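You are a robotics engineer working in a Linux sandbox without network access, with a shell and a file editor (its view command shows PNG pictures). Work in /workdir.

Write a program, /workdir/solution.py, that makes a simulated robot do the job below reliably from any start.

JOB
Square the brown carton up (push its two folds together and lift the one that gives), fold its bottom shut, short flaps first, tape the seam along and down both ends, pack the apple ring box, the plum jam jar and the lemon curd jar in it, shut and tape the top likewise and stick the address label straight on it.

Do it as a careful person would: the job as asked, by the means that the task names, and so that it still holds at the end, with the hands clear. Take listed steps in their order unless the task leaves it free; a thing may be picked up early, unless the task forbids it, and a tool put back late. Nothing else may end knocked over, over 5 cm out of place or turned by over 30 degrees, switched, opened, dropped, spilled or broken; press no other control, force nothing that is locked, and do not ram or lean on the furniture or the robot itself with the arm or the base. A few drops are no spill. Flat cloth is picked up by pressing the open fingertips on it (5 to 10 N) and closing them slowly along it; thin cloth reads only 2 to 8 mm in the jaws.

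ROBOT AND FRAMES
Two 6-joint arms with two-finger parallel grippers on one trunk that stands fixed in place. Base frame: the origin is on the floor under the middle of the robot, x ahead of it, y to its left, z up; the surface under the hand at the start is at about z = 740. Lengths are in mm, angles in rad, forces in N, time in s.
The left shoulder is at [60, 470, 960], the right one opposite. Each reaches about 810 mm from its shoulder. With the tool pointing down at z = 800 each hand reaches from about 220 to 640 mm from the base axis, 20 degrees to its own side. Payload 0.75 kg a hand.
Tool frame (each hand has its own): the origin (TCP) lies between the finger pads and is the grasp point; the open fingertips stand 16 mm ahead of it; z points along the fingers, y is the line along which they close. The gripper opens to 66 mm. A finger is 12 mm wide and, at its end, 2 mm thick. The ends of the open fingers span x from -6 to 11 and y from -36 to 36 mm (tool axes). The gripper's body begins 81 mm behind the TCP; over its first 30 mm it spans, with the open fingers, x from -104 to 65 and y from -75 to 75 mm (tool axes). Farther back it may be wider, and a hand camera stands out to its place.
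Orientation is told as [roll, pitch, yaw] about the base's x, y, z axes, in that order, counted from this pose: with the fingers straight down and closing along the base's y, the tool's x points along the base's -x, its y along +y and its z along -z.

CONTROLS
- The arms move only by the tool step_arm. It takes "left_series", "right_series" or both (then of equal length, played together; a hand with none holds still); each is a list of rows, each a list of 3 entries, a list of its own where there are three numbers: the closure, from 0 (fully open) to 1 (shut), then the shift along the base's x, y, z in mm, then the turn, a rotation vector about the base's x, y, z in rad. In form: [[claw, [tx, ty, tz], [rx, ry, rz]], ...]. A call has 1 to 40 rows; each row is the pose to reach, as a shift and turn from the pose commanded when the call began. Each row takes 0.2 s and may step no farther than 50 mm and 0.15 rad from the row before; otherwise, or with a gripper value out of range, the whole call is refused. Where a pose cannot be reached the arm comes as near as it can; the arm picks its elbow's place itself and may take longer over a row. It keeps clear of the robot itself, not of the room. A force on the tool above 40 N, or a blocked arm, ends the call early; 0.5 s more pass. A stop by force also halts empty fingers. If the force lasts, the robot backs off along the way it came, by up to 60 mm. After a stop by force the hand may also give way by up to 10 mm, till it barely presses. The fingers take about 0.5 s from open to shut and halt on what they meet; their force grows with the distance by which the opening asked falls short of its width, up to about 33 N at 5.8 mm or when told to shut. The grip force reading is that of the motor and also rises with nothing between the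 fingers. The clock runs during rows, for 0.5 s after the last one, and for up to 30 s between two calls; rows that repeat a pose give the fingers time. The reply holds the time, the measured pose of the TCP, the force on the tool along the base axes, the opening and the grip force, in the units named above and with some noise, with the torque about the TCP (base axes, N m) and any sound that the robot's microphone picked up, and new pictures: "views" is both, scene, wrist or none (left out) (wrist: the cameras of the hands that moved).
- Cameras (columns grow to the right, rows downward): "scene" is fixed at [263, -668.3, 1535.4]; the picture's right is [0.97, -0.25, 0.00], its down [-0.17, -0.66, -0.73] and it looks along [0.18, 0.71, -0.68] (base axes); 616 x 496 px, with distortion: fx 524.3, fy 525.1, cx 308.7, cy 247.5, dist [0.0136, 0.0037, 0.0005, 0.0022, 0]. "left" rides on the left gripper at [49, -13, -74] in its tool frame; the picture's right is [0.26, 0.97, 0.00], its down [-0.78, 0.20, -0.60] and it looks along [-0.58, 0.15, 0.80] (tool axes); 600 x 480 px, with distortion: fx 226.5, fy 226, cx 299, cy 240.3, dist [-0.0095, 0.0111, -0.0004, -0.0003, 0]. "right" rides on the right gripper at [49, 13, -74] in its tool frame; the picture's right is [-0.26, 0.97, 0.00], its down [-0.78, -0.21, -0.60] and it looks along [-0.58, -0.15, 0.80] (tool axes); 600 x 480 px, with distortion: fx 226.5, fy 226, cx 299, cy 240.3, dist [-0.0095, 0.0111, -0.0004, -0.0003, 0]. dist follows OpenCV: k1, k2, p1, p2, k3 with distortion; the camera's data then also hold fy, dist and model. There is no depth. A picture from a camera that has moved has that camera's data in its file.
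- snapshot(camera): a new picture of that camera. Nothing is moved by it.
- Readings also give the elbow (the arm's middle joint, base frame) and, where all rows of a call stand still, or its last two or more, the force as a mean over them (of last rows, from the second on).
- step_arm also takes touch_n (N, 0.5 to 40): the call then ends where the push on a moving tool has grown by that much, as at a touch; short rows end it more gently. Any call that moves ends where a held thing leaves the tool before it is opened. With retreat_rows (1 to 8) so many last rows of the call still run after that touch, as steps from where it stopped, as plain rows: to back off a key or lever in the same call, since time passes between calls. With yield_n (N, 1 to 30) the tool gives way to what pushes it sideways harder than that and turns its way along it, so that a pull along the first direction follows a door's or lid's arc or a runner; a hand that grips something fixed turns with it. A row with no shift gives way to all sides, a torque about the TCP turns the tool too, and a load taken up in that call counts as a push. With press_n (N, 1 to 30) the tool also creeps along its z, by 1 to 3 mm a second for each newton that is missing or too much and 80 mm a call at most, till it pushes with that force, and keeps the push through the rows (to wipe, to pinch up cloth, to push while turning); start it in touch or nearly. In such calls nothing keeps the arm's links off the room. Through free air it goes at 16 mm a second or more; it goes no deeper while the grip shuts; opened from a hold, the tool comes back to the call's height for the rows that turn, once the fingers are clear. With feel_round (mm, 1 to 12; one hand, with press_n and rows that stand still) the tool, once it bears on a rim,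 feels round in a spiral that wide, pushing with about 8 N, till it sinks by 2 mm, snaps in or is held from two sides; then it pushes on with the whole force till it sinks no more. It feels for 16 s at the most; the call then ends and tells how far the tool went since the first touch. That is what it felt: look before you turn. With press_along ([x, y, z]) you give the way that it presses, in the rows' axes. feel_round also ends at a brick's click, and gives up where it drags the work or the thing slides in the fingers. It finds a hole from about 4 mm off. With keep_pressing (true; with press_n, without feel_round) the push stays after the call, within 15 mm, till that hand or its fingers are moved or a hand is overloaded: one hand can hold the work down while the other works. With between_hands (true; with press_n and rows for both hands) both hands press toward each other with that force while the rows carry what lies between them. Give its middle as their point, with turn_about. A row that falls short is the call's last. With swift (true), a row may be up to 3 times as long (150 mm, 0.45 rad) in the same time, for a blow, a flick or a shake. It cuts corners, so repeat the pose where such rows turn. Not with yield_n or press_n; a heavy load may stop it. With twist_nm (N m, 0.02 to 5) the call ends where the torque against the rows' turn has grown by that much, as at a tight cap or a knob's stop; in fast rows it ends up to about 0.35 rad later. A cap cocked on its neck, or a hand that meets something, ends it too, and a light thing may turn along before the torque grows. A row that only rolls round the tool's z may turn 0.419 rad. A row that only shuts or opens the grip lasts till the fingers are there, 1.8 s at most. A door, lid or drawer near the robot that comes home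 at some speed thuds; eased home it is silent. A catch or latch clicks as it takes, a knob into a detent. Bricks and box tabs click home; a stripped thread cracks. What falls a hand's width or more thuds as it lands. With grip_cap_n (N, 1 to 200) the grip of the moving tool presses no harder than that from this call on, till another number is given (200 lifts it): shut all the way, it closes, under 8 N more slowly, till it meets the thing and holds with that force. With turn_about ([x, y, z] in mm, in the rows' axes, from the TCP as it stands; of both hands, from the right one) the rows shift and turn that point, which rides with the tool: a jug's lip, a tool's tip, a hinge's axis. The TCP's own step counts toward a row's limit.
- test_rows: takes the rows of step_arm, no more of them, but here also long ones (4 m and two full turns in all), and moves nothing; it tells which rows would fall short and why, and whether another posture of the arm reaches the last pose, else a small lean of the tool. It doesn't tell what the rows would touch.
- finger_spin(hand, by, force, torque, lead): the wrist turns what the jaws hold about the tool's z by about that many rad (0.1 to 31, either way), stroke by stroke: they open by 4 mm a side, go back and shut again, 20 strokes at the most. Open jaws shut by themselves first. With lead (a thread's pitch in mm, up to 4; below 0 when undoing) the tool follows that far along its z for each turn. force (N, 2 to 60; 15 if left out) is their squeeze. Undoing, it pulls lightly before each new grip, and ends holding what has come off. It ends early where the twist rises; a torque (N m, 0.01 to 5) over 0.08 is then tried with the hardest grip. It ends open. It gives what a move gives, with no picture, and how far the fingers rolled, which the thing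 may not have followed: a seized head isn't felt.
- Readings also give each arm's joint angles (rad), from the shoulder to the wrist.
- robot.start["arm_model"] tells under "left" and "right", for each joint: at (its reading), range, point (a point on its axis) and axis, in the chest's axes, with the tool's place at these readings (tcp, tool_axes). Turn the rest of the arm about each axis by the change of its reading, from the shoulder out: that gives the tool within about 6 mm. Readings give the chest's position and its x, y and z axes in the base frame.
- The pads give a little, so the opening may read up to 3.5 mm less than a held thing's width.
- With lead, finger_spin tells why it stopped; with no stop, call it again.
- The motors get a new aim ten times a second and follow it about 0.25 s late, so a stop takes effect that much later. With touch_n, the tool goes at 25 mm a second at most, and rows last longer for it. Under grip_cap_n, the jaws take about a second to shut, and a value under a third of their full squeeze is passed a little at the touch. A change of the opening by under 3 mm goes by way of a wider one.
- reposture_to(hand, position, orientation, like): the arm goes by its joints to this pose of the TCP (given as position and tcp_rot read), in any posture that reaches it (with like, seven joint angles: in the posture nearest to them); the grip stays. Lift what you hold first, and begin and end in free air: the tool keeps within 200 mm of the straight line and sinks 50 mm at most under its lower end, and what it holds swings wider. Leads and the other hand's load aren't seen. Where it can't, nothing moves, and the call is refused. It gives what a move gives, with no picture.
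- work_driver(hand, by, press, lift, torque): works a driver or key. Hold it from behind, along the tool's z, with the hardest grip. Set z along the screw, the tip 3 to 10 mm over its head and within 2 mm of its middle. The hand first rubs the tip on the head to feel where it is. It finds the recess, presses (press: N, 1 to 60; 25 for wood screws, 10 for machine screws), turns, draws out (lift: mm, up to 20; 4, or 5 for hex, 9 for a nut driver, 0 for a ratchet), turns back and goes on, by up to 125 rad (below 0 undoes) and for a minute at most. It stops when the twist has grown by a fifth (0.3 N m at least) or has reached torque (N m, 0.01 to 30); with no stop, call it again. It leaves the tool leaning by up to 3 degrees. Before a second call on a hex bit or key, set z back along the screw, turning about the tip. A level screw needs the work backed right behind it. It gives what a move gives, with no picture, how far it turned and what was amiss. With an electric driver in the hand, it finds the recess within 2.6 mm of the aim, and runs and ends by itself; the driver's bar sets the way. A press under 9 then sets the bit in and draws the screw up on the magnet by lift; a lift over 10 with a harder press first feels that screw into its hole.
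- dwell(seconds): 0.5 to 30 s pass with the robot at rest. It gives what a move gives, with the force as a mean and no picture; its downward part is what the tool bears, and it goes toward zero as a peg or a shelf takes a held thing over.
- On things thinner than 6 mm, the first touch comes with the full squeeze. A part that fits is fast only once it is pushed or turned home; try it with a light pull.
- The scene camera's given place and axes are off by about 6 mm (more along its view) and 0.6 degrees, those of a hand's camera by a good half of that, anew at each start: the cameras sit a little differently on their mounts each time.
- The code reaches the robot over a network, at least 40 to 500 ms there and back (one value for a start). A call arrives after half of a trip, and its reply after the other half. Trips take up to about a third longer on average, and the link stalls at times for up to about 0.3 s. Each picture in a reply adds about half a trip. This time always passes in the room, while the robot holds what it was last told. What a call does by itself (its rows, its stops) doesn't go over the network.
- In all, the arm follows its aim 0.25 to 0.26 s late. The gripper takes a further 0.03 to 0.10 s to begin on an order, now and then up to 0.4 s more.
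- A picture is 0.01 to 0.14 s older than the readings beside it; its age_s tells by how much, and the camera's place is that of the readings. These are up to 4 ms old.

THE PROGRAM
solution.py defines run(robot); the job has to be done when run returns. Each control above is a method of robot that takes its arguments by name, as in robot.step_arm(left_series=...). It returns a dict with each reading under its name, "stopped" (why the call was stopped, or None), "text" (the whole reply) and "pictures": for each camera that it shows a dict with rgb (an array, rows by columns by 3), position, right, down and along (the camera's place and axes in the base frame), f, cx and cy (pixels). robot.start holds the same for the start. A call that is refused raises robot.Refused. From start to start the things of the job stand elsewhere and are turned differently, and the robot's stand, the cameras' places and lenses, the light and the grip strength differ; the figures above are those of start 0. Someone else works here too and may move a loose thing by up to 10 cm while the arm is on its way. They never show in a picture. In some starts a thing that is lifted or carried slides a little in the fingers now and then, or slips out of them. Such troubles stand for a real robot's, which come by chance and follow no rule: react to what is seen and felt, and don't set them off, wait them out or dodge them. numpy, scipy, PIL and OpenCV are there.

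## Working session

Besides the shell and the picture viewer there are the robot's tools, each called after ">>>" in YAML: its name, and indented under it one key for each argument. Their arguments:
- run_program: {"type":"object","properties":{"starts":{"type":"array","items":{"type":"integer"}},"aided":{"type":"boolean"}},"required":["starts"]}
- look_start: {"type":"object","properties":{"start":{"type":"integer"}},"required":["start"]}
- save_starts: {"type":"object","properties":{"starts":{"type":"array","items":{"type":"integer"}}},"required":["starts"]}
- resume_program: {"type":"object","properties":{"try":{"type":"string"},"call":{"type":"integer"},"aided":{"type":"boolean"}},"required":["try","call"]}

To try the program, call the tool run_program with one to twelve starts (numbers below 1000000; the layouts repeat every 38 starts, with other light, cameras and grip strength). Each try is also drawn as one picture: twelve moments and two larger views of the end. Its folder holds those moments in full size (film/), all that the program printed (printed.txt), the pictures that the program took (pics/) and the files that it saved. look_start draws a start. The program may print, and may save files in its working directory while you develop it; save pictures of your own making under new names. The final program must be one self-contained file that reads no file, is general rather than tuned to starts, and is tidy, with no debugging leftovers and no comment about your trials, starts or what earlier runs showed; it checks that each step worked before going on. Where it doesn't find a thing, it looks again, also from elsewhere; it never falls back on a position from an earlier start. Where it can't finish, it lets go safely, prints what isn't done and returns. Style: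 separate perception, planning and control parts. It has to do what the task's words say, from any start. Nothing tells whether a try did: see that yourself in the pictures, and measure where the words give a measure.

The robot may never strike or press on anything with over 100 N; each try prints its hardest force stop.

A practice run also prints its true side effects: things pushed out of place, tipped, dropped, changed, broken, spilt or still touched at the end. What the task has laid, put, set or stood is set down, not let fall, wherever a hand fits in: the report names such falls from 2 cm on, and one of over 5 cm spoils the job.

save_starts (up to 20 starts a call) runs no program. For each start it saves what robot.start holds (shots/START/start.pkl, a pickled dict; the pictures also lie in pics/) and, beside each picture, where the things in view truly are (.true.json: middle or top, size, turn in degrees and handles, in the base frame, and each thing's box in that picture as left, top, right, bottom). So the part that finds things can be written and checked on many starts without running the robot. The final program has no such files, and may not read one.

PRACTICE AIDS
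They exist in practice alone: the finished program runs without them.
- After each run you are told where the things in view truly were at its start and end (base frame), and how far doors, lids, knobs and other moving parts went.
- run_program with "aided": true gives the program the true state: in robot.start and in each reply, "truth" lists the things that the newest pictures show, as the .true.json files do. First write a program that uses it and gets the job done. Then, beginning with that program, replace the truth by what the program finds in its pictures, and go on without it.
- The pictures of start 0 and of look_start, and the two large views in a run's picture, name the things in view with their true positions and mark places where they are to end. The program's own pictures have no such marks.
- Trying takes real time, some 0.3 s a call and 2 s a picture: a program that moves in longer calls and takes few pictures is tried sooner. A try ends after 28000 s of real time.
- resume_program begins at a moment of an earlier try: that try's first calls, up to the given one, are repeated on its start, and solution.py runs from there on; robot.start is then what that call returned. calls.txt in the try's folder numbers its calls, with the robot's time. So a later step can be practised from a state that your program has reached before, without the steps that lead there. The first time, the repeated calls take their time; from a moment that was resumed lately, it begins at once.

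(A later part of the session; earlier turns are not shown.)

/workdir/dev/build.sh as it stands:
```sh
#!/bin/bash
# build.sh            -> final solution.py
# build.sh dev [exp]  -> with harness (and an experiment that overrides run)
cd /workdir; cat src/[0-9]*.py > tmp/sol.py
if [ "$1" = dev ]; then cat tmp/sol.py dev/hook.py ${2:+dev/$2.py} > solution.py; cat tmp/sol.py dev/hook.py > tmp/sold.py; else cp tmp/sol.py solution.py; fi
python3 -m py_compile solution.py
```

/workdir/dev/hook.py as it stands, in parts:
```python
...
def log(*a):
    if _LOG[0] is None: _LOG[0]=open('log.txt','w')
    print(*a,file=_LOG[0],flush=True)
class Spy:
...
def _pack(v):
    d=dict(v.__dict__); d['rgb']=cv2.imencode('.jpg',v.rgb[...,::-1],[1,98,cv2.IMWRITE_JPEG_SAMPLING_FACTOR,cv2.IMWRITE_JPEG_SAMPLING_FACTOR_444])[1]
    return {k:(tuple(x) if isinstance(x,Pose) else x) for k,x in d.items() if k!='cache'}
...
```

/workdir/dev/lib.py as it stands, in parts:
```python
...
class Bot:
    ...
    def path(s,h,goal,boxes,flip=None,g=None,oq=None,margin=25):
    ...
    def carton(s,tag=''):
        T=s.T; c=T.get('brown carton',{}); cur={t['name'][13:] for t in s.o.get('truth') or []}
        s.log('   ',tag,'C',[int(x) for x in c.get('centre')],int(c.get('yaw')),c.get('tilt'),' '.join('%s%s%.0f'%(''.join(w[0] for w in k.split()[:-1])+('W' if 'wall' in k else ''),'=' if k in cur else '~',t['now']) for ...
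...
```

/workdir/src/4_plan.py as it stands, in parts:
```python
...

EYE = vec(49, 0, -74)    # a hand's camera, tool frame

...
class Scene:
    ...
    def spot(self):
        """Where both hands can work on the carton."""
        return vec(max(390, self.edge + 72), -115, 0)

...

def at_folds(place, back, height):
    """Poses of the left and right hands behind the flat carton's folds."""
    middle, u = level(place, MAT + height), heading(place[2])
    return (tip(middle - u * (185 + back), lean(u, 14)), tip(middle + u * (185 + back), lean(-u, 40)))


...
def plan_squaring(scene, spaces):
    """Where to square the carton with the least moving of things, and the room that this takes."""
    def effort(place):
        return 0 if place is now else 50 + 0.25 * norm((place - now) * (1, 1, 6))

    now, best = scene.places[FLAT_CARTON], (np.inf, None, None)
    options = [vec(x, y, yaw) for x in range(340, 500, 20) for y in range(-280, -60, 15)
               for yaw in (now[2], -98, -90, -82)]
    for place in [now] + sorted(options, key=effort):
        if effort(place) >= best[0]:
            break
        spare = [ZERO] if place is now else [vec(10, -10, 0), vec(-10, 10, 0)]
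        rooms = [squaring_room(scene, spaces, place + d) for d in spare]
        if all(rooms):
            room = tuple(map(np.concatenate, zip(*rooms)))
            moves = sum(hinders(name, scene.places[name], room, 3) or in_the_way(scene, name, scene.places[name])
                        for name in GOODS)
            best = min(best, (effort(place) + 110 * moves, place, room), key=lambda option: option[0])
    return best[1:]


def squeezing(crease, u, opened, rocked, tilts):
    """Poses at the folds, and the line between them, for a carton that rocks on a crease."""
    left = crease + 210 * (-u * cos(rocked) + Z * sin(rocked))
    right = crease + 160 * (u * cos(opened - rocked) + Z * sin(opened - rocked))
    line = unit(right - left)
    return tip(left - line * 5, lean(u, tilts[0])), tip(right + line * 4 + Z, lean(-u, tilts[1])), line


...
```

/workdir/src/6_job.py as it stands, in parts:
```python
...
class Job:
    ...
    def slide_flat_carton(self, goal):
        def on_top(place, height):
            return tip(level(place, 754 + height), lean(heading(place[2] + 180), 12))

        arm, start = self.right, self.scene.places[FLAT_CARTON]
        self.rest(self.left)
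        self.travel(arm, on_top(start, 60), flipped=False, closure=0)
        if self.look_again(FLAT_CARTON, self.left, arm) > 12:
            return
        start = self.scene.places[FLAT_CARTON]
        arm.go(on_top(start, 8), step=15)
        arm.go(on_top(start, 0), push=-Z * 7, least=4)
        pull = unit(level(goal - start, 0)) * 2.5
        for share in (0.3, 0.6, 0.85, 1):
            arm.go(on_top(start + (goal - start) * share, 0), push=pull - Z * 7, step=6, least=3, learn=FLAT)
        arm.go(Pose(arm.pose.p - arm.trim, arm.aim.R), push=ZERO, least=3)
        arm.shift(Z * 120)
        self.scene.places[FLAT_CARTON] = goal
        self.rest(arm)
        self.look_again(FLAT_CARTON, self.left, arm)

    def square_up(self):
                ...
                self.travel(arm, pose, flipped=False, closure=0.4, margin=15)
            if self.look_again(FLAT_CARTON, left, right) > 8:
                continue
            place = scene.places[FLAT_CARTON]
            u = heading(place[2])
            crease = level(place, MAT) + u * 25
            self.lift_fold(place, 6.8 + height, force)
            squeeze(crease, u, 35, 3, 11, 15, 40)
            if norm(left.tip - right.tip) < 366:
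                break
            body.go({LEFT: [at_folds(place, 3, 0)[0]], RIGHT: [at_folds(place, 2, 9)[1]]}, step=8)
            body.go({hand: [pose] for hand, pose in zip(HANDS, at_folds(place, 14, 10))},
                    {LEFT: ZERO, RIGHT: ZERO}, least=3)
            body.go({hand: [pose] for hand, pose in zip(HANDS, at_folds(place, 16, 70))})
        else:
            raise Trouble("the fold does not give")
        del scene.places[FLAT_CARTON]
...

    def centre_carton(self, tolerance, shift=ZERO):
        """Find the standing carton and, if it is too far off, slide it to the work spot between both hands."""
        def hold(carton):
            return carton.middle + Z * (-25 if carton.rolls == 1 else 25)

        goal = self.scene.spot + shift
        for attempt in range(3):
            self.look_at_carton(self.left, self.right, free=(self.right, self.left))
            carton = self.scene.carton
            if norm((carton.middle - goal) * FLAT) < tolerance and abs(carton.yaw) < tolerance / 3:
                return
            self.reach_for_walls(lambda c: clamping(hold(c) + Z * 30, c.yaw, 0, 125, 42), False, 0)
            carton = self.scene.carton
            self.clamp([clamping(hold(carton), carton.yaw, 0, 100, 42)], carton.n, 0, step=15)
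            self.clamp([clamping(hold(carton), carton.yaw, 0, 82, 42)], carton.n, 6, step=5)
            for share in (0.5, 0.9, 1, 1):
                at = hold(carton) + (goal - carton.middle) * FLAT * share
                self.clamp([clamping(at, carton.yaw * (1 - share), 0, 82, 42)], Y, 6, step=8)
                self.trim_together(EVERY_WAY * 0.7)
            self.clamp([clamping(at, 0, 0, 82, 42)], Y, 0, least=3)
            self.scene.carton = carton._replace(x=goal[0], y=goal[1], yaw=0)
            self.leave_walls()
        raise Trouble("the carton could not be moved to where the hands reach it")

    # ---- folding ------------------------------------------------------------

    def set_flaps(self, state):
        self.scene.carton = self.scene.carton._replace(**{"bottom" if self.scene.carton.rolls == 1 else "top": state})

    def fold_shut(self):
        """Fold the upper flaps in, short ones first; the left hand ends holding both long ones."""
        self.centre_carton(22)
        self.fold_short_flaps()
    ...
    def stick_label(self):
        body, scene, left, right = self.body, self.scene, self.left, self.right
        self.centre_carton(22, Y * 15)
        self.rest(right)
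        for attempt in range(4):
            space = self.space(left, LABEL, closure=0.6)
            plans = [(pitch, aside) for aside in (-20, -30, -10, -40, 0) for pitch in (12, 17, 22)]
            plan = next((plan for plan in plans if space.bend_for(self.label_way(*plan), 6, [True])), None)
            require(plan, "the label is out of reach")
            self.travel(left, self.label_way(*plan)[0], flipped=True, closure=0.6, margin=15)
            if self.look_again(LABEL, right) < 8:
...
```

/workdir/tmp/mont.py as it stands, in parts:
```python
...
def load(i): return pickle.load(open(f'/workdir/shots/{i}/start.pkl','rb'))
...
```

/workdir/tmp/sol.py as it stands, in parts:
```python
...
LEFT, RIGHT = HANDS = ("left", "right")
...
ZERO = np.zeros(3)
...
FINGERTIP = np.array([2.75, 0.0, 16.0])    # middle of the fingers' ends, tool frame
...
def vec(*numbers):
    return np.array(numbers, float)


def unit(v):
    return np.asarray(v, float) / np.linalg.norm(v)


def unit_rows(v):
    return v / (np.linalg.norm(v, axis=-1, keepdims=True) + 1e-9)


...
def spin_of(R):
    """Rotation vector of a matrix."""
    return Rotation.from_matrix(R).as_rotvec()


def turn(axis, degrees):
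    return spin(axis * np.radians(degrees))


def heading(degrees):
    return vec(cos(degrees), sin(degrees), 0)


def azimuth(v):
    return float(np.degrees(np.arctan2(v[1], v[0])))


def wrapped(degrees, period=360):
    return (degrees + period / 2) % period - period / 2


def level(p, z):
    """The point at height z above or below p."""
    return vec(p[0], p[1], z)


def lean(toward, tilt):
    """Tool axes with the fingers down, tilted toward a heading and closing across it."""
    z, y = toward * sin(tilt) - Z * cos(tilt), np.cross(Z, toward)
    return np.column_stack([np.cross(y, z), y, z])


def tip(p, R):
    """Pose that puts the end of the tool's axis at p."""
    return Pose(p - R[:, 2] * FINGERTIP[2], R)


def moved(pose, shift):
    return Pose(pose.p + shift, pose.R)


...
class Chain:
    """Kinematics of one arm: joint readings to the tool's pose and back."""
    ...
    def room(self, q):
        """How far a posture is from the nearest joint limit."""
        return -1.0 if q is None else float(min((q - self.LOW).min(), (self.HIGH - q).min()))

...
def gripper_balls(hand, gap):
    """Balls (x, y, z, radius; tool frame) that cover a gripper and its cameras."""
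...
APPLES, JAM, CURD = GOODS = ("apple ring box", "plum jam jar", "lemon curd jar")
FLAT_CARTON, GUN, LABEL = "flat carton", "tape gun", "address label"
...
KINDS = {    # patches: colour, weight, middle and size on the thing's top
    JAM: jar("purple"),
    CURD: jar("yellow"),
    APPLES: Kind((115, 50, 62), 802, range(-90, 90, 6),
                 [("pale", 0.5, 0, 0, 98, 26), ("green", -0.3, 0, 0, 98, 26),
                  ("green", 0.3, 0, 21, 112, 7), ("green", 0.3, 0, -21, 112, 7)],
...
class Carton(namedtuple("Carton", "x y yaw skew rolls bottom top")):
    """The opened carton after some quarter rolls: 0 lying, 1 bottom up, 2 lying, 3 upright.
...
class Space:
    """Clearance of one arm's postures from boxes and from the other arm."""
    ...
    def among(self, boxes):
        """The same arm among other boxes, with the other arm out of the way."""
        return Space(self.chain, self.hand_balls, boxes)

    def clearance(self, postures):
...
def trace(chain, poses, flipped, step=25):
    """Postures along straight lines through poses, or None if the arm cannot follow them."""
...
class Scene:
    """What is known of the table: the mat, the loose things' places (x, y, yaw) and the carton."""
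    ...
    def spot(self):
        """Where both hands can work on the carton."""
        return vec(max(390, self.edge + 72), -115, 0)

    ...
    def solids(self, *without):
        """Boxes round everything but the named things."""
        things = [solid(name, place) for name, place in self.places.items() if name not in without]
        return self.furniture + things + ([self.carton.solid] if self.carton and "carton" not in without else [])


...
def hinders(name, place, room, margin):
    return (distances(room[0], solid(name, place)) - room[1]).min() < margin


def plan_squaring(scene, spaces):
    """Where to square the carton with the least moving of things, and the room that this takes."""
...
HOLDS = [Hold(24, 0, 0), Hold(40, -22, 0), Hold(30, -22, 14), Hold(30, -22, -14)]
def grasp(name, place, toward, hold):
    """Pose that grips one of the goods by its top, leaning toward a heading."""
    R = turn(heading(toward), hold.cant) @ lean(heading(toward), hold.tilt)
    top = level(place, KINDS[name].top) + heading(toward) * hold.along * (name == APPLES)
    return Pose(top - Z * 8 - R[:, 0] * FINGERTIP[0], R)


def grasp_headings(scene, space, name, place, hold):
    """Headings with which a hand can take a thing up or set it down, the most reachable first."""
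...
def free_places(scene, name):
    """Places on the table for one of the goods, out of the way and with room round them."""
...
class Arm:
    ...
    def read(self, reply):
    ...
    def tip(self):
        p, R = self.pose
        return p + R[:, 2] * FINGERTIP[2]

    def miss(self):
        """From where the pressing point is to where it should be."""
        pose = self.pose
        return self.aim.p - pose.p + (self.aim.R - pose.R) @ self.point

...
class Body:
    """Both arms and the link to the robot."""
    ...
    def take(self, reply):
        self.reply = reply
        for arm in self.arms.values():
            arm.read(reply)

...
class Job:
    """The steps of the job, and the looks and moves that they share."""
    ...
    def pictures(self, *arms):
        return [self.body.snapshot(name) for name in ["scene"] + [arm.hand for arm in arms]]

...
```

```bash
cd /workdir; python3 - <<'E'
p='src/4_plan.py'; s=open(p).read()
s=s.replace('''def at_folds(place, back, height):''','''def left_at_fold(p, u, tilt):
    """Pose of the left hand behind its fold, with the lower of its cameras over the carton."""
    R = lean(u, tilt) @ turn(Z, 180)
    return tip(p - R[:, 0] * 2 * FINGERTIP[0], R)


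def at_folds(place, back, height):''')
s=s.replace("return (tip(middle - u * (185 + back), lean(u, 14)), tip(","return (left_at_fold(middle - u * (185 + back), u, 14), tip(")
s=s.replace("return tip(left - line * 5, lean(u, tilts[0])), tip(","return left_at_fold(left - line * 5, u, tilts[0]), tip(")
s=s.replace("for y in range(-280, -60, 15)","for y in range(-280, -30, 15)")
open(p,'w').write(s)
p='src/6_job.py'; s=open(p).read()
s=s.replace("pull = unit(level(goal - start, 0)) * 2.5","pull = unit_rows(level(goal - start, 0)) * 2.5")
s=s.replace("self.centre_carton(22, Y * 15)","self.centre_carton(20, vec(40, 25, 0))")
open(p,'w').write(s)
E
dev/build.sh dev; V=2 python3 dev/sim.py 0 | grep -E "==|squeeze|roll_to|run_tape|lift_fold|square_up" | sed 's/\. */ /g; s/np float64//g' | cut -c1-200 | awk '/==/{print;next}{sub(/^[^ ]*\//,""); print}' | head -130
```

```text
== find the things 0
== make room for the carton 11
== square the carton up 70
travel:1423 {} [ 38 44 68 14 61 114 ]
travel:1423 {} [   3 20 124 61 46 -127 ]
lift_fold:1707 {'r-tape ': 16} [ 39 49 69 15 56 113 ] [   4 29 124 70 42 -138 ]
lift_fold:1708 {'l-table': 19, 'l-apple': 19, 'l-addre': 18, 'r-tape ': 17} [ 39 53 67 15 54 113 ] [   5 31 124 72 41 -141 ]
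lift_fold:1710 {'l-table': 19, 'l-addre': 18} [ 40 53 66 15 54 114 ] [   6 31 123 73 41 -140 ]
lift_fold:1715 {'l-table': 19, 'l-addre': 20} [ 40 53 66 15 54 114 ] [   6 27 124 68 42 -134 ]
lift_fold:1715 {'l-table': 19, 'l-addre': 20} [ 40 53 66 15 54 114 ] [   6 22 124 64 44 -128 ]
squeeze:1667 {} [ 39 51 68 16 55 113 ] [   9 18 122 61 45 -120 ]
square_up:1682 {} [ 40 52 66 15 55 114 ] [   6 31 123 72 41 -140 ]
square_up:1683 {'l-apple': 17, 'r-tape ': 15} [ 39 50 69 15 55 113 ] [   4 31 124 71 42 -141 ]
square_up:1685 {'r-tape ': 17} [ 38 44 68 14 61 114 ] [   3 20 124 61 46 -127 ]
travel:1423 {} [ 38 44 68 14 61 114 ]
travel:1423 {} [   3 20 124 61 46 -127 ]
lift_fold:1707 {'r-tape ': 16} [ 39 49 69 15 56 113 ] [   4 29 124 70 42 -138 ]
lift_fold:1708 {'l-table': 19, 'l-apple': 19, 'l-addre': 18, 'r-tape ': 17} [ 39 53 67 15 54 113 ] [   5 31 124 72 41 -140 ]
lift_fold:1710 {'l-table': 19, 'l-addre': 18} [ 40 53 66 15 54 114 ] [   6 31 123 73 41 -140 ]
lift_fold:1715 {'l-table': 19, 'l-addre': 20} [ 40 53 66 15 54 114 ] [   6 26 124 68 42 -134 ]
lift_fold:1715 {'l-table': 19, 'l-addre': 20} [ 40 53 66 15 54 114 ] [   6 22 124 64 44 -128 ]
squeeze:1667 {} [ 39 51 68 16 55 113 ] [   9 18 122 61 45 -120 ]
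square_up:1682 {} [ 40 52 66 15 55 114 ] [   6 31 123 72 41 -140 ]
square_up:1683 {'l-apple': 17, 'r-tape ': 15} [ 39 50 69 15 55 113 ] [   4 31 124 71 42 -141 ]
square_up:1685 {'r-tape ': 17} [ 38 44 68 14 61 114 ] [   3 20 124 61 46 -127 ]
travel:1423 {} [ 38 44 68 14 61 114 ]
travel:1423 {} [   3 20 124 61 46 -127 ]
lift_fold:1707 {'r-tape ': 16} [ 39 49 69 15 56 113 ] [   4 29 124 70 42 -138 ]
lift_fold:1708 {'l-table': 19, 'l-apple': 19, 'l-addre': 18, 'r-table': 20, 'r-tape ': 17} [ 39 53 67 15 54 113 ] [   5 31 123 72 41 -141 ]
lift_fold:1710 {'l-table': 19, 'l-addre': 18, 'r-table': 20} [ 40 53 66 15 54 114 ] [   6 32 123 73 41 -141 ]
lift_fold:1715 {'l-table': 19, 'l-addre': 20} [ 40 53 66 15 54 114 ] [   6 27 124 69 42 -135 ]
lift_fold:1715 {'l-table': 19, 'l-addre': 20} [ 40 53 66 15 54 114 ] [   6 23 124 65 44 -129 ]
squeeze:1667 {} [ 39 51 68 16 55 113 ] [   9 18 122 61 45 -120 ]
square_up:1682 {} [ 40 52 66 15 55 114 ] [   6 31 123 72 41 -140 ]
square_up:1683 {'l-apple': 17, 'r-tape ': 15} [ 39 50 69 15 55 113 ] [   4 31 124 71 42 -141 ]
square_up:1685 {'r-tape ': 17} [ 38 44 68 14 61 114 ] [   3 20 124 61 46 -127 ]
travel:1423 {} [ 38 44 68 14 61 114 ]
travel:1423 {} [   3 20 124 61 46 -127 ]
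lift_fold:1707 {'r-tape ': 16} [ 39 49 69 15 56 113 ] [   4 29 124 70 42 -138 ]
lift_fold:1708 {'l-table': 19, 'l-apple': 19, 'l-addre': 18, 'r-tape ': 17} [ 39 53 67 15 54 113 ] [   5 31 124 72 41 -140 ]
lift_fold:1710 {'l-table': 19, 'l-addre': 18} [ 40 53 66 15 54 114 ] [   6 31 123 72 41 -140 ]
lift_fold:1715 {'l-table': 19, 'l-addre': 20} [ 40 53 66 15 54 114 ] [   6 26 124 68 42 -134 ]
lift_fold:1715 {'l-table': 19, 'l-addre': 20} [ 40 53 66 15 54 114 ] [   6 22 124 64 44 -128 ]
squeeze:1667 {} [ 39 51 68 16 55 113 ] [   9 18 122 61 45 -120 ]
square_up:1682 {} [ 40 52 66 15 55 114 ] [   6 31 123 72 41 -140 ]
square_up:1683 {'l-apple': 17, 'r-tape ': 15} [ 39 50 69 15 55 113 ] [   4 31 124 71 42 -141 ]
square_up:1685 {'r-tape ': 17} [ 38 44 68 14 61 114 ] [   3 20 124 61 46 -127 ]
travel:1423 {} [ 38 44 68 14 61 114 ]
travel:1423 {} [   3 20 124 61 46 -127 ]
lift_fold:1707 {'r-tape ': 16} [ 39 49 69 15 56 113 ] [   4 29 124 70 42 -138 ]
lift_fold:1708 {'l-table': 19, 'l-apple': 19, 'l-addre': 18, 'r-tape ': 17} [ 39 53 67 15 54 113 ] [   5 31 124 72 41 -141 ]
lift_fold:1710 {'l-table': 19, 'l-addre': 18} [ 40 53 66 15 54 114 ] [   6 31 123 73 41 -140 ]
lift_fold:1715 {'l-table': 19, 'l-addre': 20} [ 40 53 66 15 54 114 ] [   6 27 124 68 42 -134 ]
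lift_fold:1715 {'l-table': 19, 'l-addre': 20} [ 40 53 66 15 54 114 ] [   6 22 124 64 44 -128 ]
squeeze:1667 {} [ 39 51 68 16 55 113 ] [   9 18 122 61 45 -120 ]
square_up:1682 {} [ 40 52 66 15 55 114 ] [   6 31 123 72 41 -140 ]
square_up:1683 {'l-apple': 17, 'r-tape ': 15} [ 39 50 69 15 55 113 ] [   4 31 124 71 42 -141 ]
square_up:1685 {'r-tape ': 17} [ 38 44 68 14 61 114 ] [   3 20 124 61 46 -127 ]
travel:1423 {} [ 38 44 68 14 61 114 ]
travel:1423 {} [   3 20 124 61 46 -127 ]
lift_fold:1707 {'r-tape ': 16} [ 39 49 69 15 56 113 ] [   4 29 124 70 42 -138 ]
lift_fold:1708 {'l-table': 19, 'l-apple': 19, 'l-addre': 18, 'r-table': 18, 'r-tape ': 17} [ 39 53 67 15 54 113 ] [   5 32 123 73 41 -141 ]
lift_fold:1710 {'l-table': 19, 'l-addre': 18, 'r-table': 18} [ 40 53 66 15 54 114 ] [   6 32 123 73 41 -141 ]
lift_fold:1715 {'l-table': 19, 'l-addre': 20} [ 40 53 66 15 54 114 ] [   6 27 124 69 42 -135 ]
lift_fold:1715 {'l-table': 19, 'l-addre': 20} [ 40 53 66 15 54 114 ] [   6 23 124 65 43 -129 ]
squeeze:1667 {} [ 39 51 68 16 55 113 ] [   9 18 122 61 45 -120 ]
square_up:1682 {} [ 40 52 66 15 55 114 ] [   6 31 123 72 41 -140 ]
square_up:1683 {'l-apple': 17, 'r-tape ': 15} [ 39 50 69 15 55 113 ] [   4 31 124 71 42 -141 ]
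square_up:1685 {'r-tape ': 17} [ 38 44 68 14 61 114 ] [   3 20 124 61 46 -127 ]
0 FAIL square the carton up: the fold does not give @square_up:1687 t=196 pics=20 jumps=0 cpu=5 
```

```bash
cd /workdir; sed -i 's/if norm(left.tip - right.tip) < 366:/if norm(left.tip - right.tip) < 373:/' src/6_job.py; dev/build.sh dev; V=2 python3 dev/sim.py 0 | grep -E "==|squeeze|roll_to|run_tape" | sed 's/\. */ /g; s/np float64//g' | cut -c1-200 | awk '/==/{next}{sub(/^[^ ]*\//,""); print}' | uniq | sed 's/  */ /g; s/roll_to:[0-9]*//' | head -70 | paste - - 
```

```text
squeeze:1667 {} [ 39 51 68 16 55 113 ] [ 9 18 122 61 45 -120 ]	squeeze:1667 {} [ 38 48 69 19 55 111 ] [ 14 15 119 51 44 -106 ]
squeeze:1667 {} [ 39 43 67 23 60 111 ] [ 14 15 118 50 44 -104 ]	squeeze:1667 {} [36 40 71 46 56 96 ] [ 17 14 116 51 45 -100 ]
squeeze:1667 {} [37 42 71 66 55 84 ] [ 21 16 112 62 45 -104 ]	squeeze:1667 {} [37 40 70 64 56 87 ] [ 21 13 111 59 47 -100 ]
squeeze:1667 {} [ 32 17 109 77 48 68 ] [ 36 19 103 58 44 -92 ]	squeeze:1667 {} [ 32 20 110 80 47 63 ] [ 36 21 104 61 42 -97 ]
squeeze:1667 {} [ 35 21 106 81 46 67 ] [ 28 20 115 76 46 -119 ]	squeeze:1667 {} [ 38 22 102 80 44 71 ] [ 21 26 120 84 51 -137 ]
squeeze:1667 {} [ 39 23 100 79 43 73 ] [ 18 30 121 86 51 -145 ]	travel:1423 {} [ 19 24 64 40 54 -49 ]
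travel:1423 {} [ 27 28 48 35 73 -70 ]	run_tape:2003 {} [ 27 26 66 40 62 -79 ]
 {} [ 27 24 68 40 61 -79 ]	 {} [ 29 19 76 40 58 -80 ]
 {} [ 29 19 72 39 61 -77 ]	 {} [ 29 19 68 37 64 -74 ]
 {} [ 29 18 68 37 64 -73 ]	 {} [ 30 16 71 36 63 -74 ]
 {} [ 31 14 74 36 60 -75 ]	 {} [ 36 3 90 35 50 -77 ]
 {'arms': 14} [ 42 -6 102 30 41 -73 ]	run_tape:2011 {'arms': 8} [ 71 33 74 -40 33 54 ]
run_tape:2013 {'arms': -8} [ 48 29 81 51 41 -73 ]	run_tape:2014 {'l-cart': 9} [ 48 31 83 56 38 -79 ]
 {} [ 56 -17 118 10 27 -54 ]	 {} [ 77 -23 129 -46 25 3 ]
 {} [ 96 -21 135 -78 40 36 ]	 {} [100 -20 136 -81 44 39 ]
 {} [103 -19 136 -83 48 41 ]	 {} [104 -17 139 -88 49 48 ]
 {} [ 99 -18 139 -89 45 46 ]	 {} [ 99 -16 140 -93 45 51 ]
 {} [ 99 -14 142 -97 45 57 ]	 {} [ 90 -19 139 -85 33 44 ]
 {} [ 83 -21 135 -70 25 29 ]	 {'r-room': 18} [ 76 -22 132 -46 21 6 ]
 {'r-room': 19} [ 91 -21 136 -69 31 34 ]	run_tape:2024 {} [ 97 -26 123 -55 46 14 ]
travel:1423 {} [ 13 17 80 47 36 -51 ]	travel:1423 {} [ 27 26 67 40 60 -81 ]
run_tape:2003 {} [ 27 28 77 46 52 -90 ]	 {} [ 27 27 79 46 51 -90 ]
 {} [ 29 22 86 47 48 -92 ]	 {} [ 29 21 84 45 50 -88 ]
 {} [ 29 20 81 43 53 -85 ]	 {} [ 29 18 82 42 53 -84 ]
 {} [ 30 17 84 42 51 -85 ]	 {} [ 31 16 87 43 49 -86 ]
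 {} [ 36 6 102 44 38 -90 ]	 {'arms': 14} [ 42 -2 114 43 29 -89 ]
run_tape:2011 {'arms': 8} [ 71 39 79 -55 25 71 ]	run_tape:2013 {'arms': -8} [ 48 35 86 63 35 -88 ]
run_tape:2014 {'l-cart': 9} [ 48 39 86 69 33 -96 ]	 {'r-room': 2} [ 56 -12 129 24 11 -68 ]
 {'r-room': -6} [ 77 -16 139 -90 17 50 ]	 {'r-room': 15} [ 96 -11 144 -101 40 66 ]
 {} [ 100 -10 144 -101 45 66 ]	 {} [ 103 -8 144 -100 48 67 ]
 {'r-plat': 10} [ 104 -4 145 -104 51 74 ]	 {'r-plat': 15} [ 99 -5 146 -108 48 73 ]
 {} [ 99 -2 147 -111 49 79 ]	 {'r-plat': 11} [ 99 2 147 -115 51 84 ]
 {'r-plat': 14} [ 90 -7 146 -114 36 79 ]	 {} [ 83 -11 144 -111 26 75 ]
 {'r-room': 8} [ 76 -13 142 -104 15 67 ]	 {'r-plat': -3, 'r-room': 10} [ 91 -11 145 -102 30 72 ]
run_tape:2024 {'r-plat': -2} [ 97 -21 135 -72 38 36 ]	0 ok t=1053 pics=137 jumps=10 cpu=28 arms:-7@run_tape:2013 l-room:2@clamp:1730 l-cart:-12@stick_label:2077 r-cart:-13@clamp:1730 r-room:-6@ r-plat:-2@roll_to:1995
```

```bash
cd /workdir; python3 - <<'E'
p='src/4_plan.py'; s=open(p).read()
s=s.replace('''        """Where both hands can work on the carton."""
        return vec(max(390, self.edge + 72), -115, 0)''','''        """Where both hands can work on the carton; they do so better once the goods leave more room."""
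        if any(name in self.places for name in GOODS):
            return vec(max(392, self.edge + 72), -115, 0)
        return vec(SX, SY, 0)''')
s=s.replace("EYE = vec","import os; SX,SY=eval(os.environ.get('S','425,-80'))\nEYE = vec")
open(p,'w').write(s)
p='src/6_job.py'; s=open(p).read()
s=s.replace("self.centre_carton(20, vec(40, 25, 0))","self.centre_carton(25)")
s=s.replace("def centre_carton(self, tolerance, shift=ZERO)","def centre_carton(self, tolerance)").replace("goal = self.scene.spot + shift","goal = self.scene.spot")
a=s.index("def centre_carton"); b=s.index("# ---- folding")
s=s[:a]+s[a:b].replace(", 42)",", 50)")+s[b:]
open(p,'w').write(s)
E
dev/build.sh dev; for S in 425,-80 430,-55 445,-90; do (S=$S V=2 python3 dev/sim.py 0 > tmp/o_$S.txt &) ; done; sleep 75; for S in 425,-80 430,-55 445,-90; do echo $S; grep -A400 "== tape the top" tmp/o_$S.txt | grep roll_to | sed 's/.*\[//; s/\./ /g' | awk '{printf "%s/%s ",$3,$5}'; echo; tail -1 tmp/o_$S.txt | cut -c1-300; done
```

```text
425,-80
62/55 71/51 68/54 65/57 66/56 69/55 72/52 90/40 103/30 119/13 131/13 138/34 138/38 138/42 140/45 140/42 140/44 141/46 139/31 136/21 133/11 137/24 t=1058/jumps=10 
0 ok t=1058 pics=137 jumps=10 cpu=44 arms:-7@run_tape:2016 l-room:2@clamp:1733 l-cart:-12@stick_label:2080 r-cart:-4@clamp:1733 r-room:-8@roll_to:1998
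430,-55
54/56 64/52 61/55 58/58 59/57 62/55 66/53 84/40 98/30 114/13 126/13 133/33 133/37 133/40 135/43 134/41 135/42 136/44 134/30 131/21 128/11 132/24 t=1059/jumps=10 
0 ok t=1059 pics=137 jumps=10 cpu=48 arms:-7@run_tape:2016 l-room:2@clamp:1733 l-cart:-12@stick_label:2080 r-cart:-4@clamp:1733 r-room:-6@roll_to:1998
445,-90
56/58 66/54 63/57 60/60 61/59 64/57 68/55 87/43 101/32 118/15 132/9 139/30 140/35 140/39 142/43 141/40 142/42 143/44 140/29 137/18 134/8 139/21 t=1054/jumps=10 
0 ok t=1054 pics=137 jumps=10 cpu=44 arms:-7@run_tape:2016 l-room:2@clamp:1733 l-cart:-12@stick_label:2080 r-cart:-4@clamp:1733 r-room:-12@roll_to:1998
```

```bash
cd /workdir; sed -i "/^import os; SX/d; s/return vec(SX, SY, 0)/return vec(425, -75, 0)/" src/4_plan.py
cat >> dev/hook.py <<'E'
import io,traceback,sys
STOP=99; SKIP=(); VERBOSE=True; PATCH=[]
class _P(pickle.Pickler):
    def persistent_id(s,o):
        if isinstance(o,Spy): return 'robot'
        if isinstance(o,type) and globals().get(o.__name__) is o: return 'c'+o.__name__
def _dumps(o): f=io.BytesIO(); _P(f).dump(o); return f.getvalue()
def _loads(b,r):
    class U(pickle.Unpickler):
        def persistent_load(s,k): return r if k=='robot' else globals()[k[1:]]
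    return U(io.BytesIO(b)).load()
def _i(v): return '['+' '.join('%.0f'%x for x in v)+']'
def _flaps(T): return ' '.join('%s=%.0f'%(k[0]+k.split()[1][0],t['now']) for k,t in sorted(T.items(),key=lambda kt:kt[0].split()[-2:]) if 'now' in t and ('flap' in k or k=='left wall'))
def _true_carton(r):
    T=r.T
    if 'brown carton' not in T or 'back wall' not in T: return None
    a,b=vec(*T['brown carton']['centre']),vec(*T['back wall']['centre']); m=(a+b)/2
    ax=vec(*T.get('front top flap',T['back wall'])['axis']); ax=ax if abs(ax[2])<.7 else vec(*T['left wall']['axis'])
    return vec(*m,wrapped(azimuth(ax),180),T['brown carton']['tilt'])
def _true_place(r,name):
    T=r.T
    if name==FLAT_CARTON:
        c=T.get('brown carton'); return c and vec(*(vec(*c['centre'])+heading(c['yaw'])*80)[:2],c['yaw'],c['centre'][2],c['tilt'])
    t=T.get('blue tape gun' if name==GUN else name); return t and vec(*t['centre'][:2],t['yaw']+90*(name==LABEL),t['centre'][2],t['tilt'])
def run(robot):
    r=Spy(robot); job=Job(r); first=0; states={}; kept=[]; t0=time.time()
    def key(o): return (o['time'],*o['left_position'],*o['right_position'])
    if robot.start['time']>0:
        best=(25,)
        for f in sorted(glob.glob('/workdir/runs/*/state.pkl'))[::-1][:60]:
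            for k,x in pickle.load(open(f,'rb')).items():
                e=np.abs(vec(*k[1:])-key(robot.start)[1:]).max()+abs(k[0]-robot.start['time'])/(1+.01*k[0])
                if e<best[0]: best=(e,f,x)
        first,r.n,T,job=_loads(best[2],r); r.T={**T,**r.T}; job.body.take(robot.start); log('restored',best[:2],first)
    depth=[0]
    def hands(): return ' '.join('%s%s m%s F%s g%.0f'%(a.hand[0],_i(a.tip),_i(a.miss()),_i(a.force),a.gap) for a in job.body.arms.values())
    def wrap(name):
        f=getattr(Job,name)
        def g(s,*a,**k):
            log('%s> %s #%d t=%.0f'%(' '*depth[0],name,r.n,r.o['time']),*[x if isinstance(x,(str,int,float)) else x.hand if isinstance(x,Arm) else _i(x) if isinstance(x,np.ndarray) else '' for x in a]); depth[0]+=1
            try: out=f(s,*a,**k)
            finally: depth[0]-=1
            tc=_true_carton(r); log('%s< %s'%(' '*depth[0],name),out if out is not None else '',tc is not None and _i(tc),_flaps(r.T)); return out
        setattr(Job,name,g)
    for n,f in list(vars(Job).items()):
        if callable(f) and n not in('__init__','steps','travel','space','spaces','pictures','rest','tour','clamp','trim_together','set_flaps','hold_gun','label_way','look_again','look_at_carton','look_at_gun','search','carry','leave_walls','reach_for_walls') and not n.startswith('_'): wrap(n)
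    def keep(tag,views,*more):
        kept.append((tag,r.n,[_pack(v) for v in views],{k:dict(t,seen=k in r.seen) for k,t in r.T.items()},*more))
        with open('views.pkl','ab') as f: pickle.dump(kept.pop(),f)
    G=globals(); _find,_fc,_fh,_go,_cal=find,find_carton,find_in_hand,Body.go,calibrate
    def find_(views,name,*a,**k):
        x=_find(views,name,*a,**k); t=_true_place(r,name)
        log('     find #%d'%r.n,name,x is not None and _i(x),'err',x is not None and t is not None and np.r_[x[:2]-t[:2],wrapped(x[2]-t[2],180)*(len(KINDS[name].yaws)>1)],'true',t is not None and _i(t))
        if len(views)<5 or name==GUN: keep('find',views,name,a,k)
        return x
    def fc(views,c,span):
        x,f=_fc(views,c,span); t=_true_carton(r)
        log('     carton #%d'%r.n,span,_i(x[:4]),'moved',_i(np.subtract(x[:3],c[:3])),'err',t is not None and np.subtract(x[:3],t[[0,1,3]]),'share %.2f n %d'%f[1:],c[4:],_flaps(r.T))
        keep('carton',views,tuple(c),span); return x,f
    def fh(view,lines,exp):
        x=_fh(view,lines,exp); log('     in hand #%d'%r.n,x and (x.p-exp.p,np.degrees(spin_of(x.R@exp.R.T)))); keep('hand',[view],tuple(exp)); return x
    def go(s,poses,*a,**k):
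        try: _go(s,poses,*a,**k)
        finally:
            fr=[f for f in traceback.extract_stack()[:-1] if f.name not in('go','shift','grip','g','clamp')][-1]
            if VERBOSE: log('       #%d %s:%d'%(r.n,fr.name[:10],fr.lineno),hands())
    def cal(views,m):
        o=_cal(views,m); log('     cal',o[1],o[2]); return o
    G.update(find=find_,find_carton=fc,find_in_hand=fh,calibrate=cal); Body.go=go
    for p in PATCH: p(job,r)
    steps=job.steps()
    for i,(what,step) in list(enumerate(steps))[first:]:
        reply=job.body.reply; job.body.reply=None; states[key(r.o)]=_dumps((i,r.n,r.T,job)); job.body.reply=reply; pickle.dump(states,open('state.pkl','wb'))
        if i>STOP: return print('stop at',i,'#%d'%r.n)
        log('== %d %s #%d t=%.0f real=%.0f'%(i,what,r.n,r.o['time'],time.time()-t0))
        if i in SKIP: continue
        try: step()
        except (Trouble,robot.Refused) as e:
            w='/'.join('%s:%d'%(f.name,f.lineno) for f in traceback.extract_tb(e.__traceback__) if f.name not in('g','run'))
            log('FAIL',e,w); print('FAIL',i,'#%d'%r.n,str(e)[:100],w); job.pictures(job.left,job.right); return
        except Exception: log(traceback.format_exc()); print(traceback.format_exc()[-600:]); return
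    log('== done #%d t=%.0f real=%.0f'%(r.n,r.o['time'],time.time()-t0)); print('done')
E
echo "STOP=5" > dev/x3.py; dev/build.sh dev x3
(N=1 timeout 550 python3 dev/sim.py 3 5 6 7 8 9 11 12 13 > tmp/s1.txt 2>&1 &  N=1 timeout 550 python3 dev/sim.py 35 23 10 27 14 31 15 16 18 > tmp/s2.txt 2>&1; wait); cat > tmp/fs.sh <<'E'
cat "$@" | sed 's/\. */ /g; s/ \(arms:-7\|l-room:2\|l-cart:-12\|.-cart:-4\)@[a-z_:0-9]*//g; s/ r-room:-[0-9]*@roll_to:[0-9]*//; s/pics=.*cpu=[0-9]*//; s/  */ /g' | cut -c1-330
E
sh tmp/fs.sh tmp/s1.txt tmp/s2.txt
```

```text
3 FAIL make room for the carton: the apple ring box cannot be moved out of the way @make_room:1634 t=10 
5 FAIL make room for the carton: the apple ring box cannot be moved out of the way @make_room:1634 t=11 
6 FAIL make room for the carton: the apple ring box cannot be moved out of the way @make_room:1634 t=43 plum[342 42 -21 ]>[610 120 0 ]l0
7 FAIL make room for the carton: the apple ring box cannot be moved out of the way @make_room:1634 t=11 
8 ok t=1091 appl[399 90 47 ]>[283 160 -90 ]l0 lemo[288 28 -69 ]>[463 240 0 ]l0 flat[ 484 -203 -107 ]>[ 400 -145 -98 ] appl[283 160 -90 ]>[303 80 -90 ]l0 plum[368 217 23 ]>[303 80 0 ]l0 lemo[463 240 0 ]>[303 80 0 ]l0
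9 ok t=1013 flat[ 403 -163 -101 ]>[ 380 -100 -90 ] lemo[307 194 69 ]>[311 80 0 ]l0 plum[413 193 11 ]>[311 80 0 ]l0 appl[557 87 -64 ]>[311 80 -90 ]l0
11 FAIL make room for the carton: the apple ring box cannot be moved out of the way @make_room:1634 t=11 
12 FAIL make room for the carton: the plum jam jar cannot be moved out of the way @make_room:1634 t=12 
13 ok t=1062 appl[409 88 3 ]>[279 160 -90 ]l0 flat[ 424 -212 -119 ]>[ 380 -145 -98 ] appl[279 160 -90 ]>[319 80 -60 ]l0 lemo[375 177 -22 ]>[319 80 0 ]l0 plum[569 77 -81 ]>[319 80 0 ]l0
35 FAIL pack the goods: the apple ring box is out of reach @pack_goods:1594 t=627 lemo[453 112 10 ]>[327 160 0 ]l0 flat[ 482 -177 -83 ]>[480 -85 -83 ] lemo[327 160 0 ]>[327 80 0 ]l0 plum[412 213 -84 ]>[327 80 0 ]l0
23 FAIL make room for the carton: the apple ring box cannot be moved out of the way @make_room:1634 t=11 
10 ok t=1018 flat[ 365 -114 -100 ]>[ 380 -55 -100 ] plum[333 234 -9 ]>[303 80 0 ]l0 lemo[422 258 -57 ]>[303 80 0 ]l0 appl[358 375 -63 ]>[303 80 -90 ]l0
27 ok t=1069 appl[394 198 -36 ]>[587 140 -90 ]l0 flat[ 376 -112 -92 ]>[380 -40 -92 ] lemo[309 315 37 ]>[307 80 0 ]l0 appl[587 140 -90 ]>[307 80 -90 ]l0 plum[451 325 -58 ]>[307 80 0 ]l0
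14 FAIL make room for the carton: there is no room to square the carton @make_room:1628 t=10 
31 FAIL pack the goods: the apple ring box is out of reach @pack_goods:1594 t=570 l-plum :1@clamp:1732 flat[ 465 -228 -83 ]>[ 380 -190 -98 ] lemo[358 167 -46 ]>[335 80 0 ]l0
15 ok t=980 l-lemon:1@clamp:1732 l-plum :-2@leave_walls:1788 lemo[329 23 -33 ]>[319 100 0 ]l0 flat[ 452 -257 -100 ]>[ 380 -220 -100 ] appl[410 172 -7 ]>[319 80 -90 ]l0
16 FAIL pack the goods: the apple ring box is out of reach @pack_goods:1594 t=632 plum[407 46 -83 ]>[471 140 0 ]l0 flat[ 474 -252 -85 ]>[ 380 -220 -98 ] lemo[384 128 80 ]>[331 80 0 ]l0 plum[471 140 0 ]>[331 80 0 ]l0
18 ok t=1050 plum[439 55 -76 ]>[343 260 0 ]l0 flat[ 457 -223 -84 ]>[ 400 -130 -84 ] lemo[442 186 65 ]>[343 80 0 ]l0 plum[343 260 0 ]>[343 80 0 ]l0 appl[597 48 -21 ]>[343 80 -90 ]l2
```

```bash
cd /workdir; cat > tmp/dbg.py <<'E'
import sys; sys.path.insert(0,'/workdir/tmp')
from sol import *; import pickle
np.set_printoptions(precision=0,suppress=True,linewidth=200)
W=pickle.load(open('/workdir/data/layouts.pkl','rb'))
sp={h:Space(Chain(h),gripper_balls(h,66),[]) for h in HANDS}
for n,name in (3,APPLES),(5,APPLES),(6,APPLES),(7,APPLES),(11,APPLES),(12,JAM),(35,APPLES),(23,APPLES),(31,APPLES),(16,APPLES),(14,APPLES):
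    T,m=W[n]; sc=Scene(level(T.get('mat',m),0))
    for nm in GOODS+(LABEL,): sc.places[nm]=vec(*T[nm]['centre'][:2],wrapped(T[nm]['yaw']+90*(nm==LABEL),180))
    g=T.get('blue tape gun',dict(centre=[m[0]+35,m[1]-330],yaw=10)); sc.places[GUN]=vec(*g['centre'][:2],g['yaw'])
    c=T.get('brown carton',dict(centre=[m[0]-10,m[1]+70,0],yaw=-100)); sc.places[FLAT_CARTON]=vec(*(vec(*c['centre'])+heading(c['yaw'])*80)[:2],c['yaw'])
    place,room=plan_squaring(sc,{h:Space(Chain(h),gripper_balls(h,40),[]) for h in HANDS})
    if n in(35,31,16):
        for k in (JAM,CURD,FLAT_CARTON): del sc.places[k]
        sc.carton=Carton(*sc.spot[:2],0,0,3,'shut','open'); room=None
    F=[p for p in free_places(sc,name) if not(room and hinders(name,p,room,18))]
    print(n,sc.mat,sc.places[name],'sq',place,'free',len(F),[[len(grasp_headings(sc,sp[h],name,sc.places[name],H)) for H in HOLDS] for h in HANDS])
    if name==APPLES:
      for H in HOLDS[:2]:
       for t in (0,180):
        q=trace(sp[LEFT].chain,[moved(grasp(name,sc.places[name],sc.places[name][2]+t,H),Z*z) for z in(0,70)],False)
        print('    ',H.tilt,t,q is not None and vec(*[sp[LEFT].among([s]).clearance(q).min() for s in sc.solids(name)]),end='')
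      print()
E
python3 tmp/dbg.py
```

```text
3 [ 440. -224.    0.] [453.  57.   2.] sq [ 420. -160.  -77.] free 0 [[1, 1, 1, 1], [0, 1, 1, 0]]
     24 0 [ 36. 163. 163.  54.  30.  44. 163.  51.]     24 180 False     40 0 [ 38. 120. 120.  21.  26.  64. 120.  55.]     40 180 False
5 [ 432. -100.    0.] [516. 167. -13.] sq [ 400.  -55. -100.] free 1 [[1, 1, 1, 0], [0, 0, 0, 0]]
     24 0 [ 36. 186. 112. 154.  53.  20. 186.  71.]     24 180 False     40 0 [ 38. 172. 130. 124.  25.  32. 172.  73.]     40 180 False
6 [ 396. -252.    0.] [543.  11. -41.] sq [ 400. -190.  -73.] free 6 [[1, 0, 1, 0], [0, 0, 0, 0]]
     24 0 [ 36. 128.  46.  87. 128.  14. 128.  85.]     24 180 False     40 0 [ 38. 163.  59.  58.  99.  -4. 163.  76.]     40 180 False
7 [ 452. -296.    0.] [372. -45.   4.] sq [ 400. -235.  -76.] free 0 [[1, 1, 0, 1], [2, 1, 1, 2]]
     24 0 [36. 83. 83. 83. 19. 83. 83. 56.]     24 180 False     40 0 [38. 49. 49. 49. 21. 49. 49. 49.]     40 180 False
11 [ 432. -200.    0.] [394. 123.  89.] sq [ 380. -145.  -78.] free 1 [[2, 0, 0, 2], [0, 1, 0, 1]]
     24 0 [ 36. 122. 122.  59.  52. 100. 122.  97.]     24 180 [ 36. 124. 124.  38.  29.  92. 124. 124.]     40 0 False     40 180 [ 38. 121. 121.  15.   3.  95. 121. 121.]
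12 [ 484. -256.    0.] [384.  46. -68.] sq [ 380. -205.  -90.] free 0 [[14, 7, 12, 9], [7, 6, 6, 7]]
35 [ 484. -152.    0.] [656. 109. -88.] sq [480. -85. -83.] free 489 [[0, 0, 0, 0], [0, 0, 0, 0]]
     24 0 False     24 180 False     40 0 False     40 180 False
23 [ 544. -284.    0.] [599. -63.  -8.] sq [ 460. -220.  -82.] free 0 [[0, 0, 0, 0], [0, 1, 1, 0]]
     24 0 False     24 180 False     40 0 False     40 180 False
31 [ 492. -200.    0.] [627.  71.   0.] sq [ 380. -190.  -98.] free 333 [[0, 0, 0, 0], [0, 0, 0, 0]]
     24 0 False     24 180 False     40 0 [ 38. 129.  91.  -9. 129.  37.]     40 180 False
16 [ 488. -248.    0.] [552.  19.   3.] sq [ 380. -220.  -98.] free 262 [[0, 0, 0, 0], [0, 0, 0, 0]]
     24 0 False     24 180 False     40 0 [ 38. 133. 133.  21. 133. -38.]     40 180 False
14 [ 380. -144.    0.] [557. 119.  -4.] sq None free 73 [[1, 1, 1, 0], [0, 0, 0, 0]]
     24 0 [ 36. 159.  37.  48. 159.  22. 159. 124.]     24 180 False     40 0 [ 38. 174.  54.   8. 141.   8. 174. 101.]     40 180 False
```

```bash
cd /workdir; python3 - <<'E'
import pickle,glob,sys,numpy as np
sys.path.insert(0,'tmp')
for f in sorted(glob.glob('data/c/[0-9]*.pkl')):
    if 'cal' in f: continue
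    o,T,mat=pickle.load(open(f,'rb')); g=T.get('blue tape gun'); l=T.get('leaflet')
    print(f,mat.round(),g and (np.array(g['centre'][:2])-mat[:2]).round(),g and g['yaw'],'leaf',l and ((np.array(l['centre'][:2])-mat[:2]).round(),l['yaw']),[(k,(np.array(t['centre'][:2])-mat[:2]).round(),t['size']) for k,t in T.items() if 'shirt' in k])
E
```

```text
data/c/0.pkl [ 448. -136.    0.] [  39. -341.] 19.0 leaf (array([349., -27.]), -91.0) []
data/c/1.pkl [ 384. -180.    0.] [  75. -307.] -1.0 leaf None []
data/c/20.pkl [ 384. -208.    0.] [  32. -320.] 23.0 leaf None []
data/c/21.pkl [ 452. -156.    0.] [   2. -351.] -1.0 leaf (array([326.,  64.]), -84.0) []Traceback (most recent call last):
  File "<stdin>", line 6, in <module>
KeyError: 'size'
```

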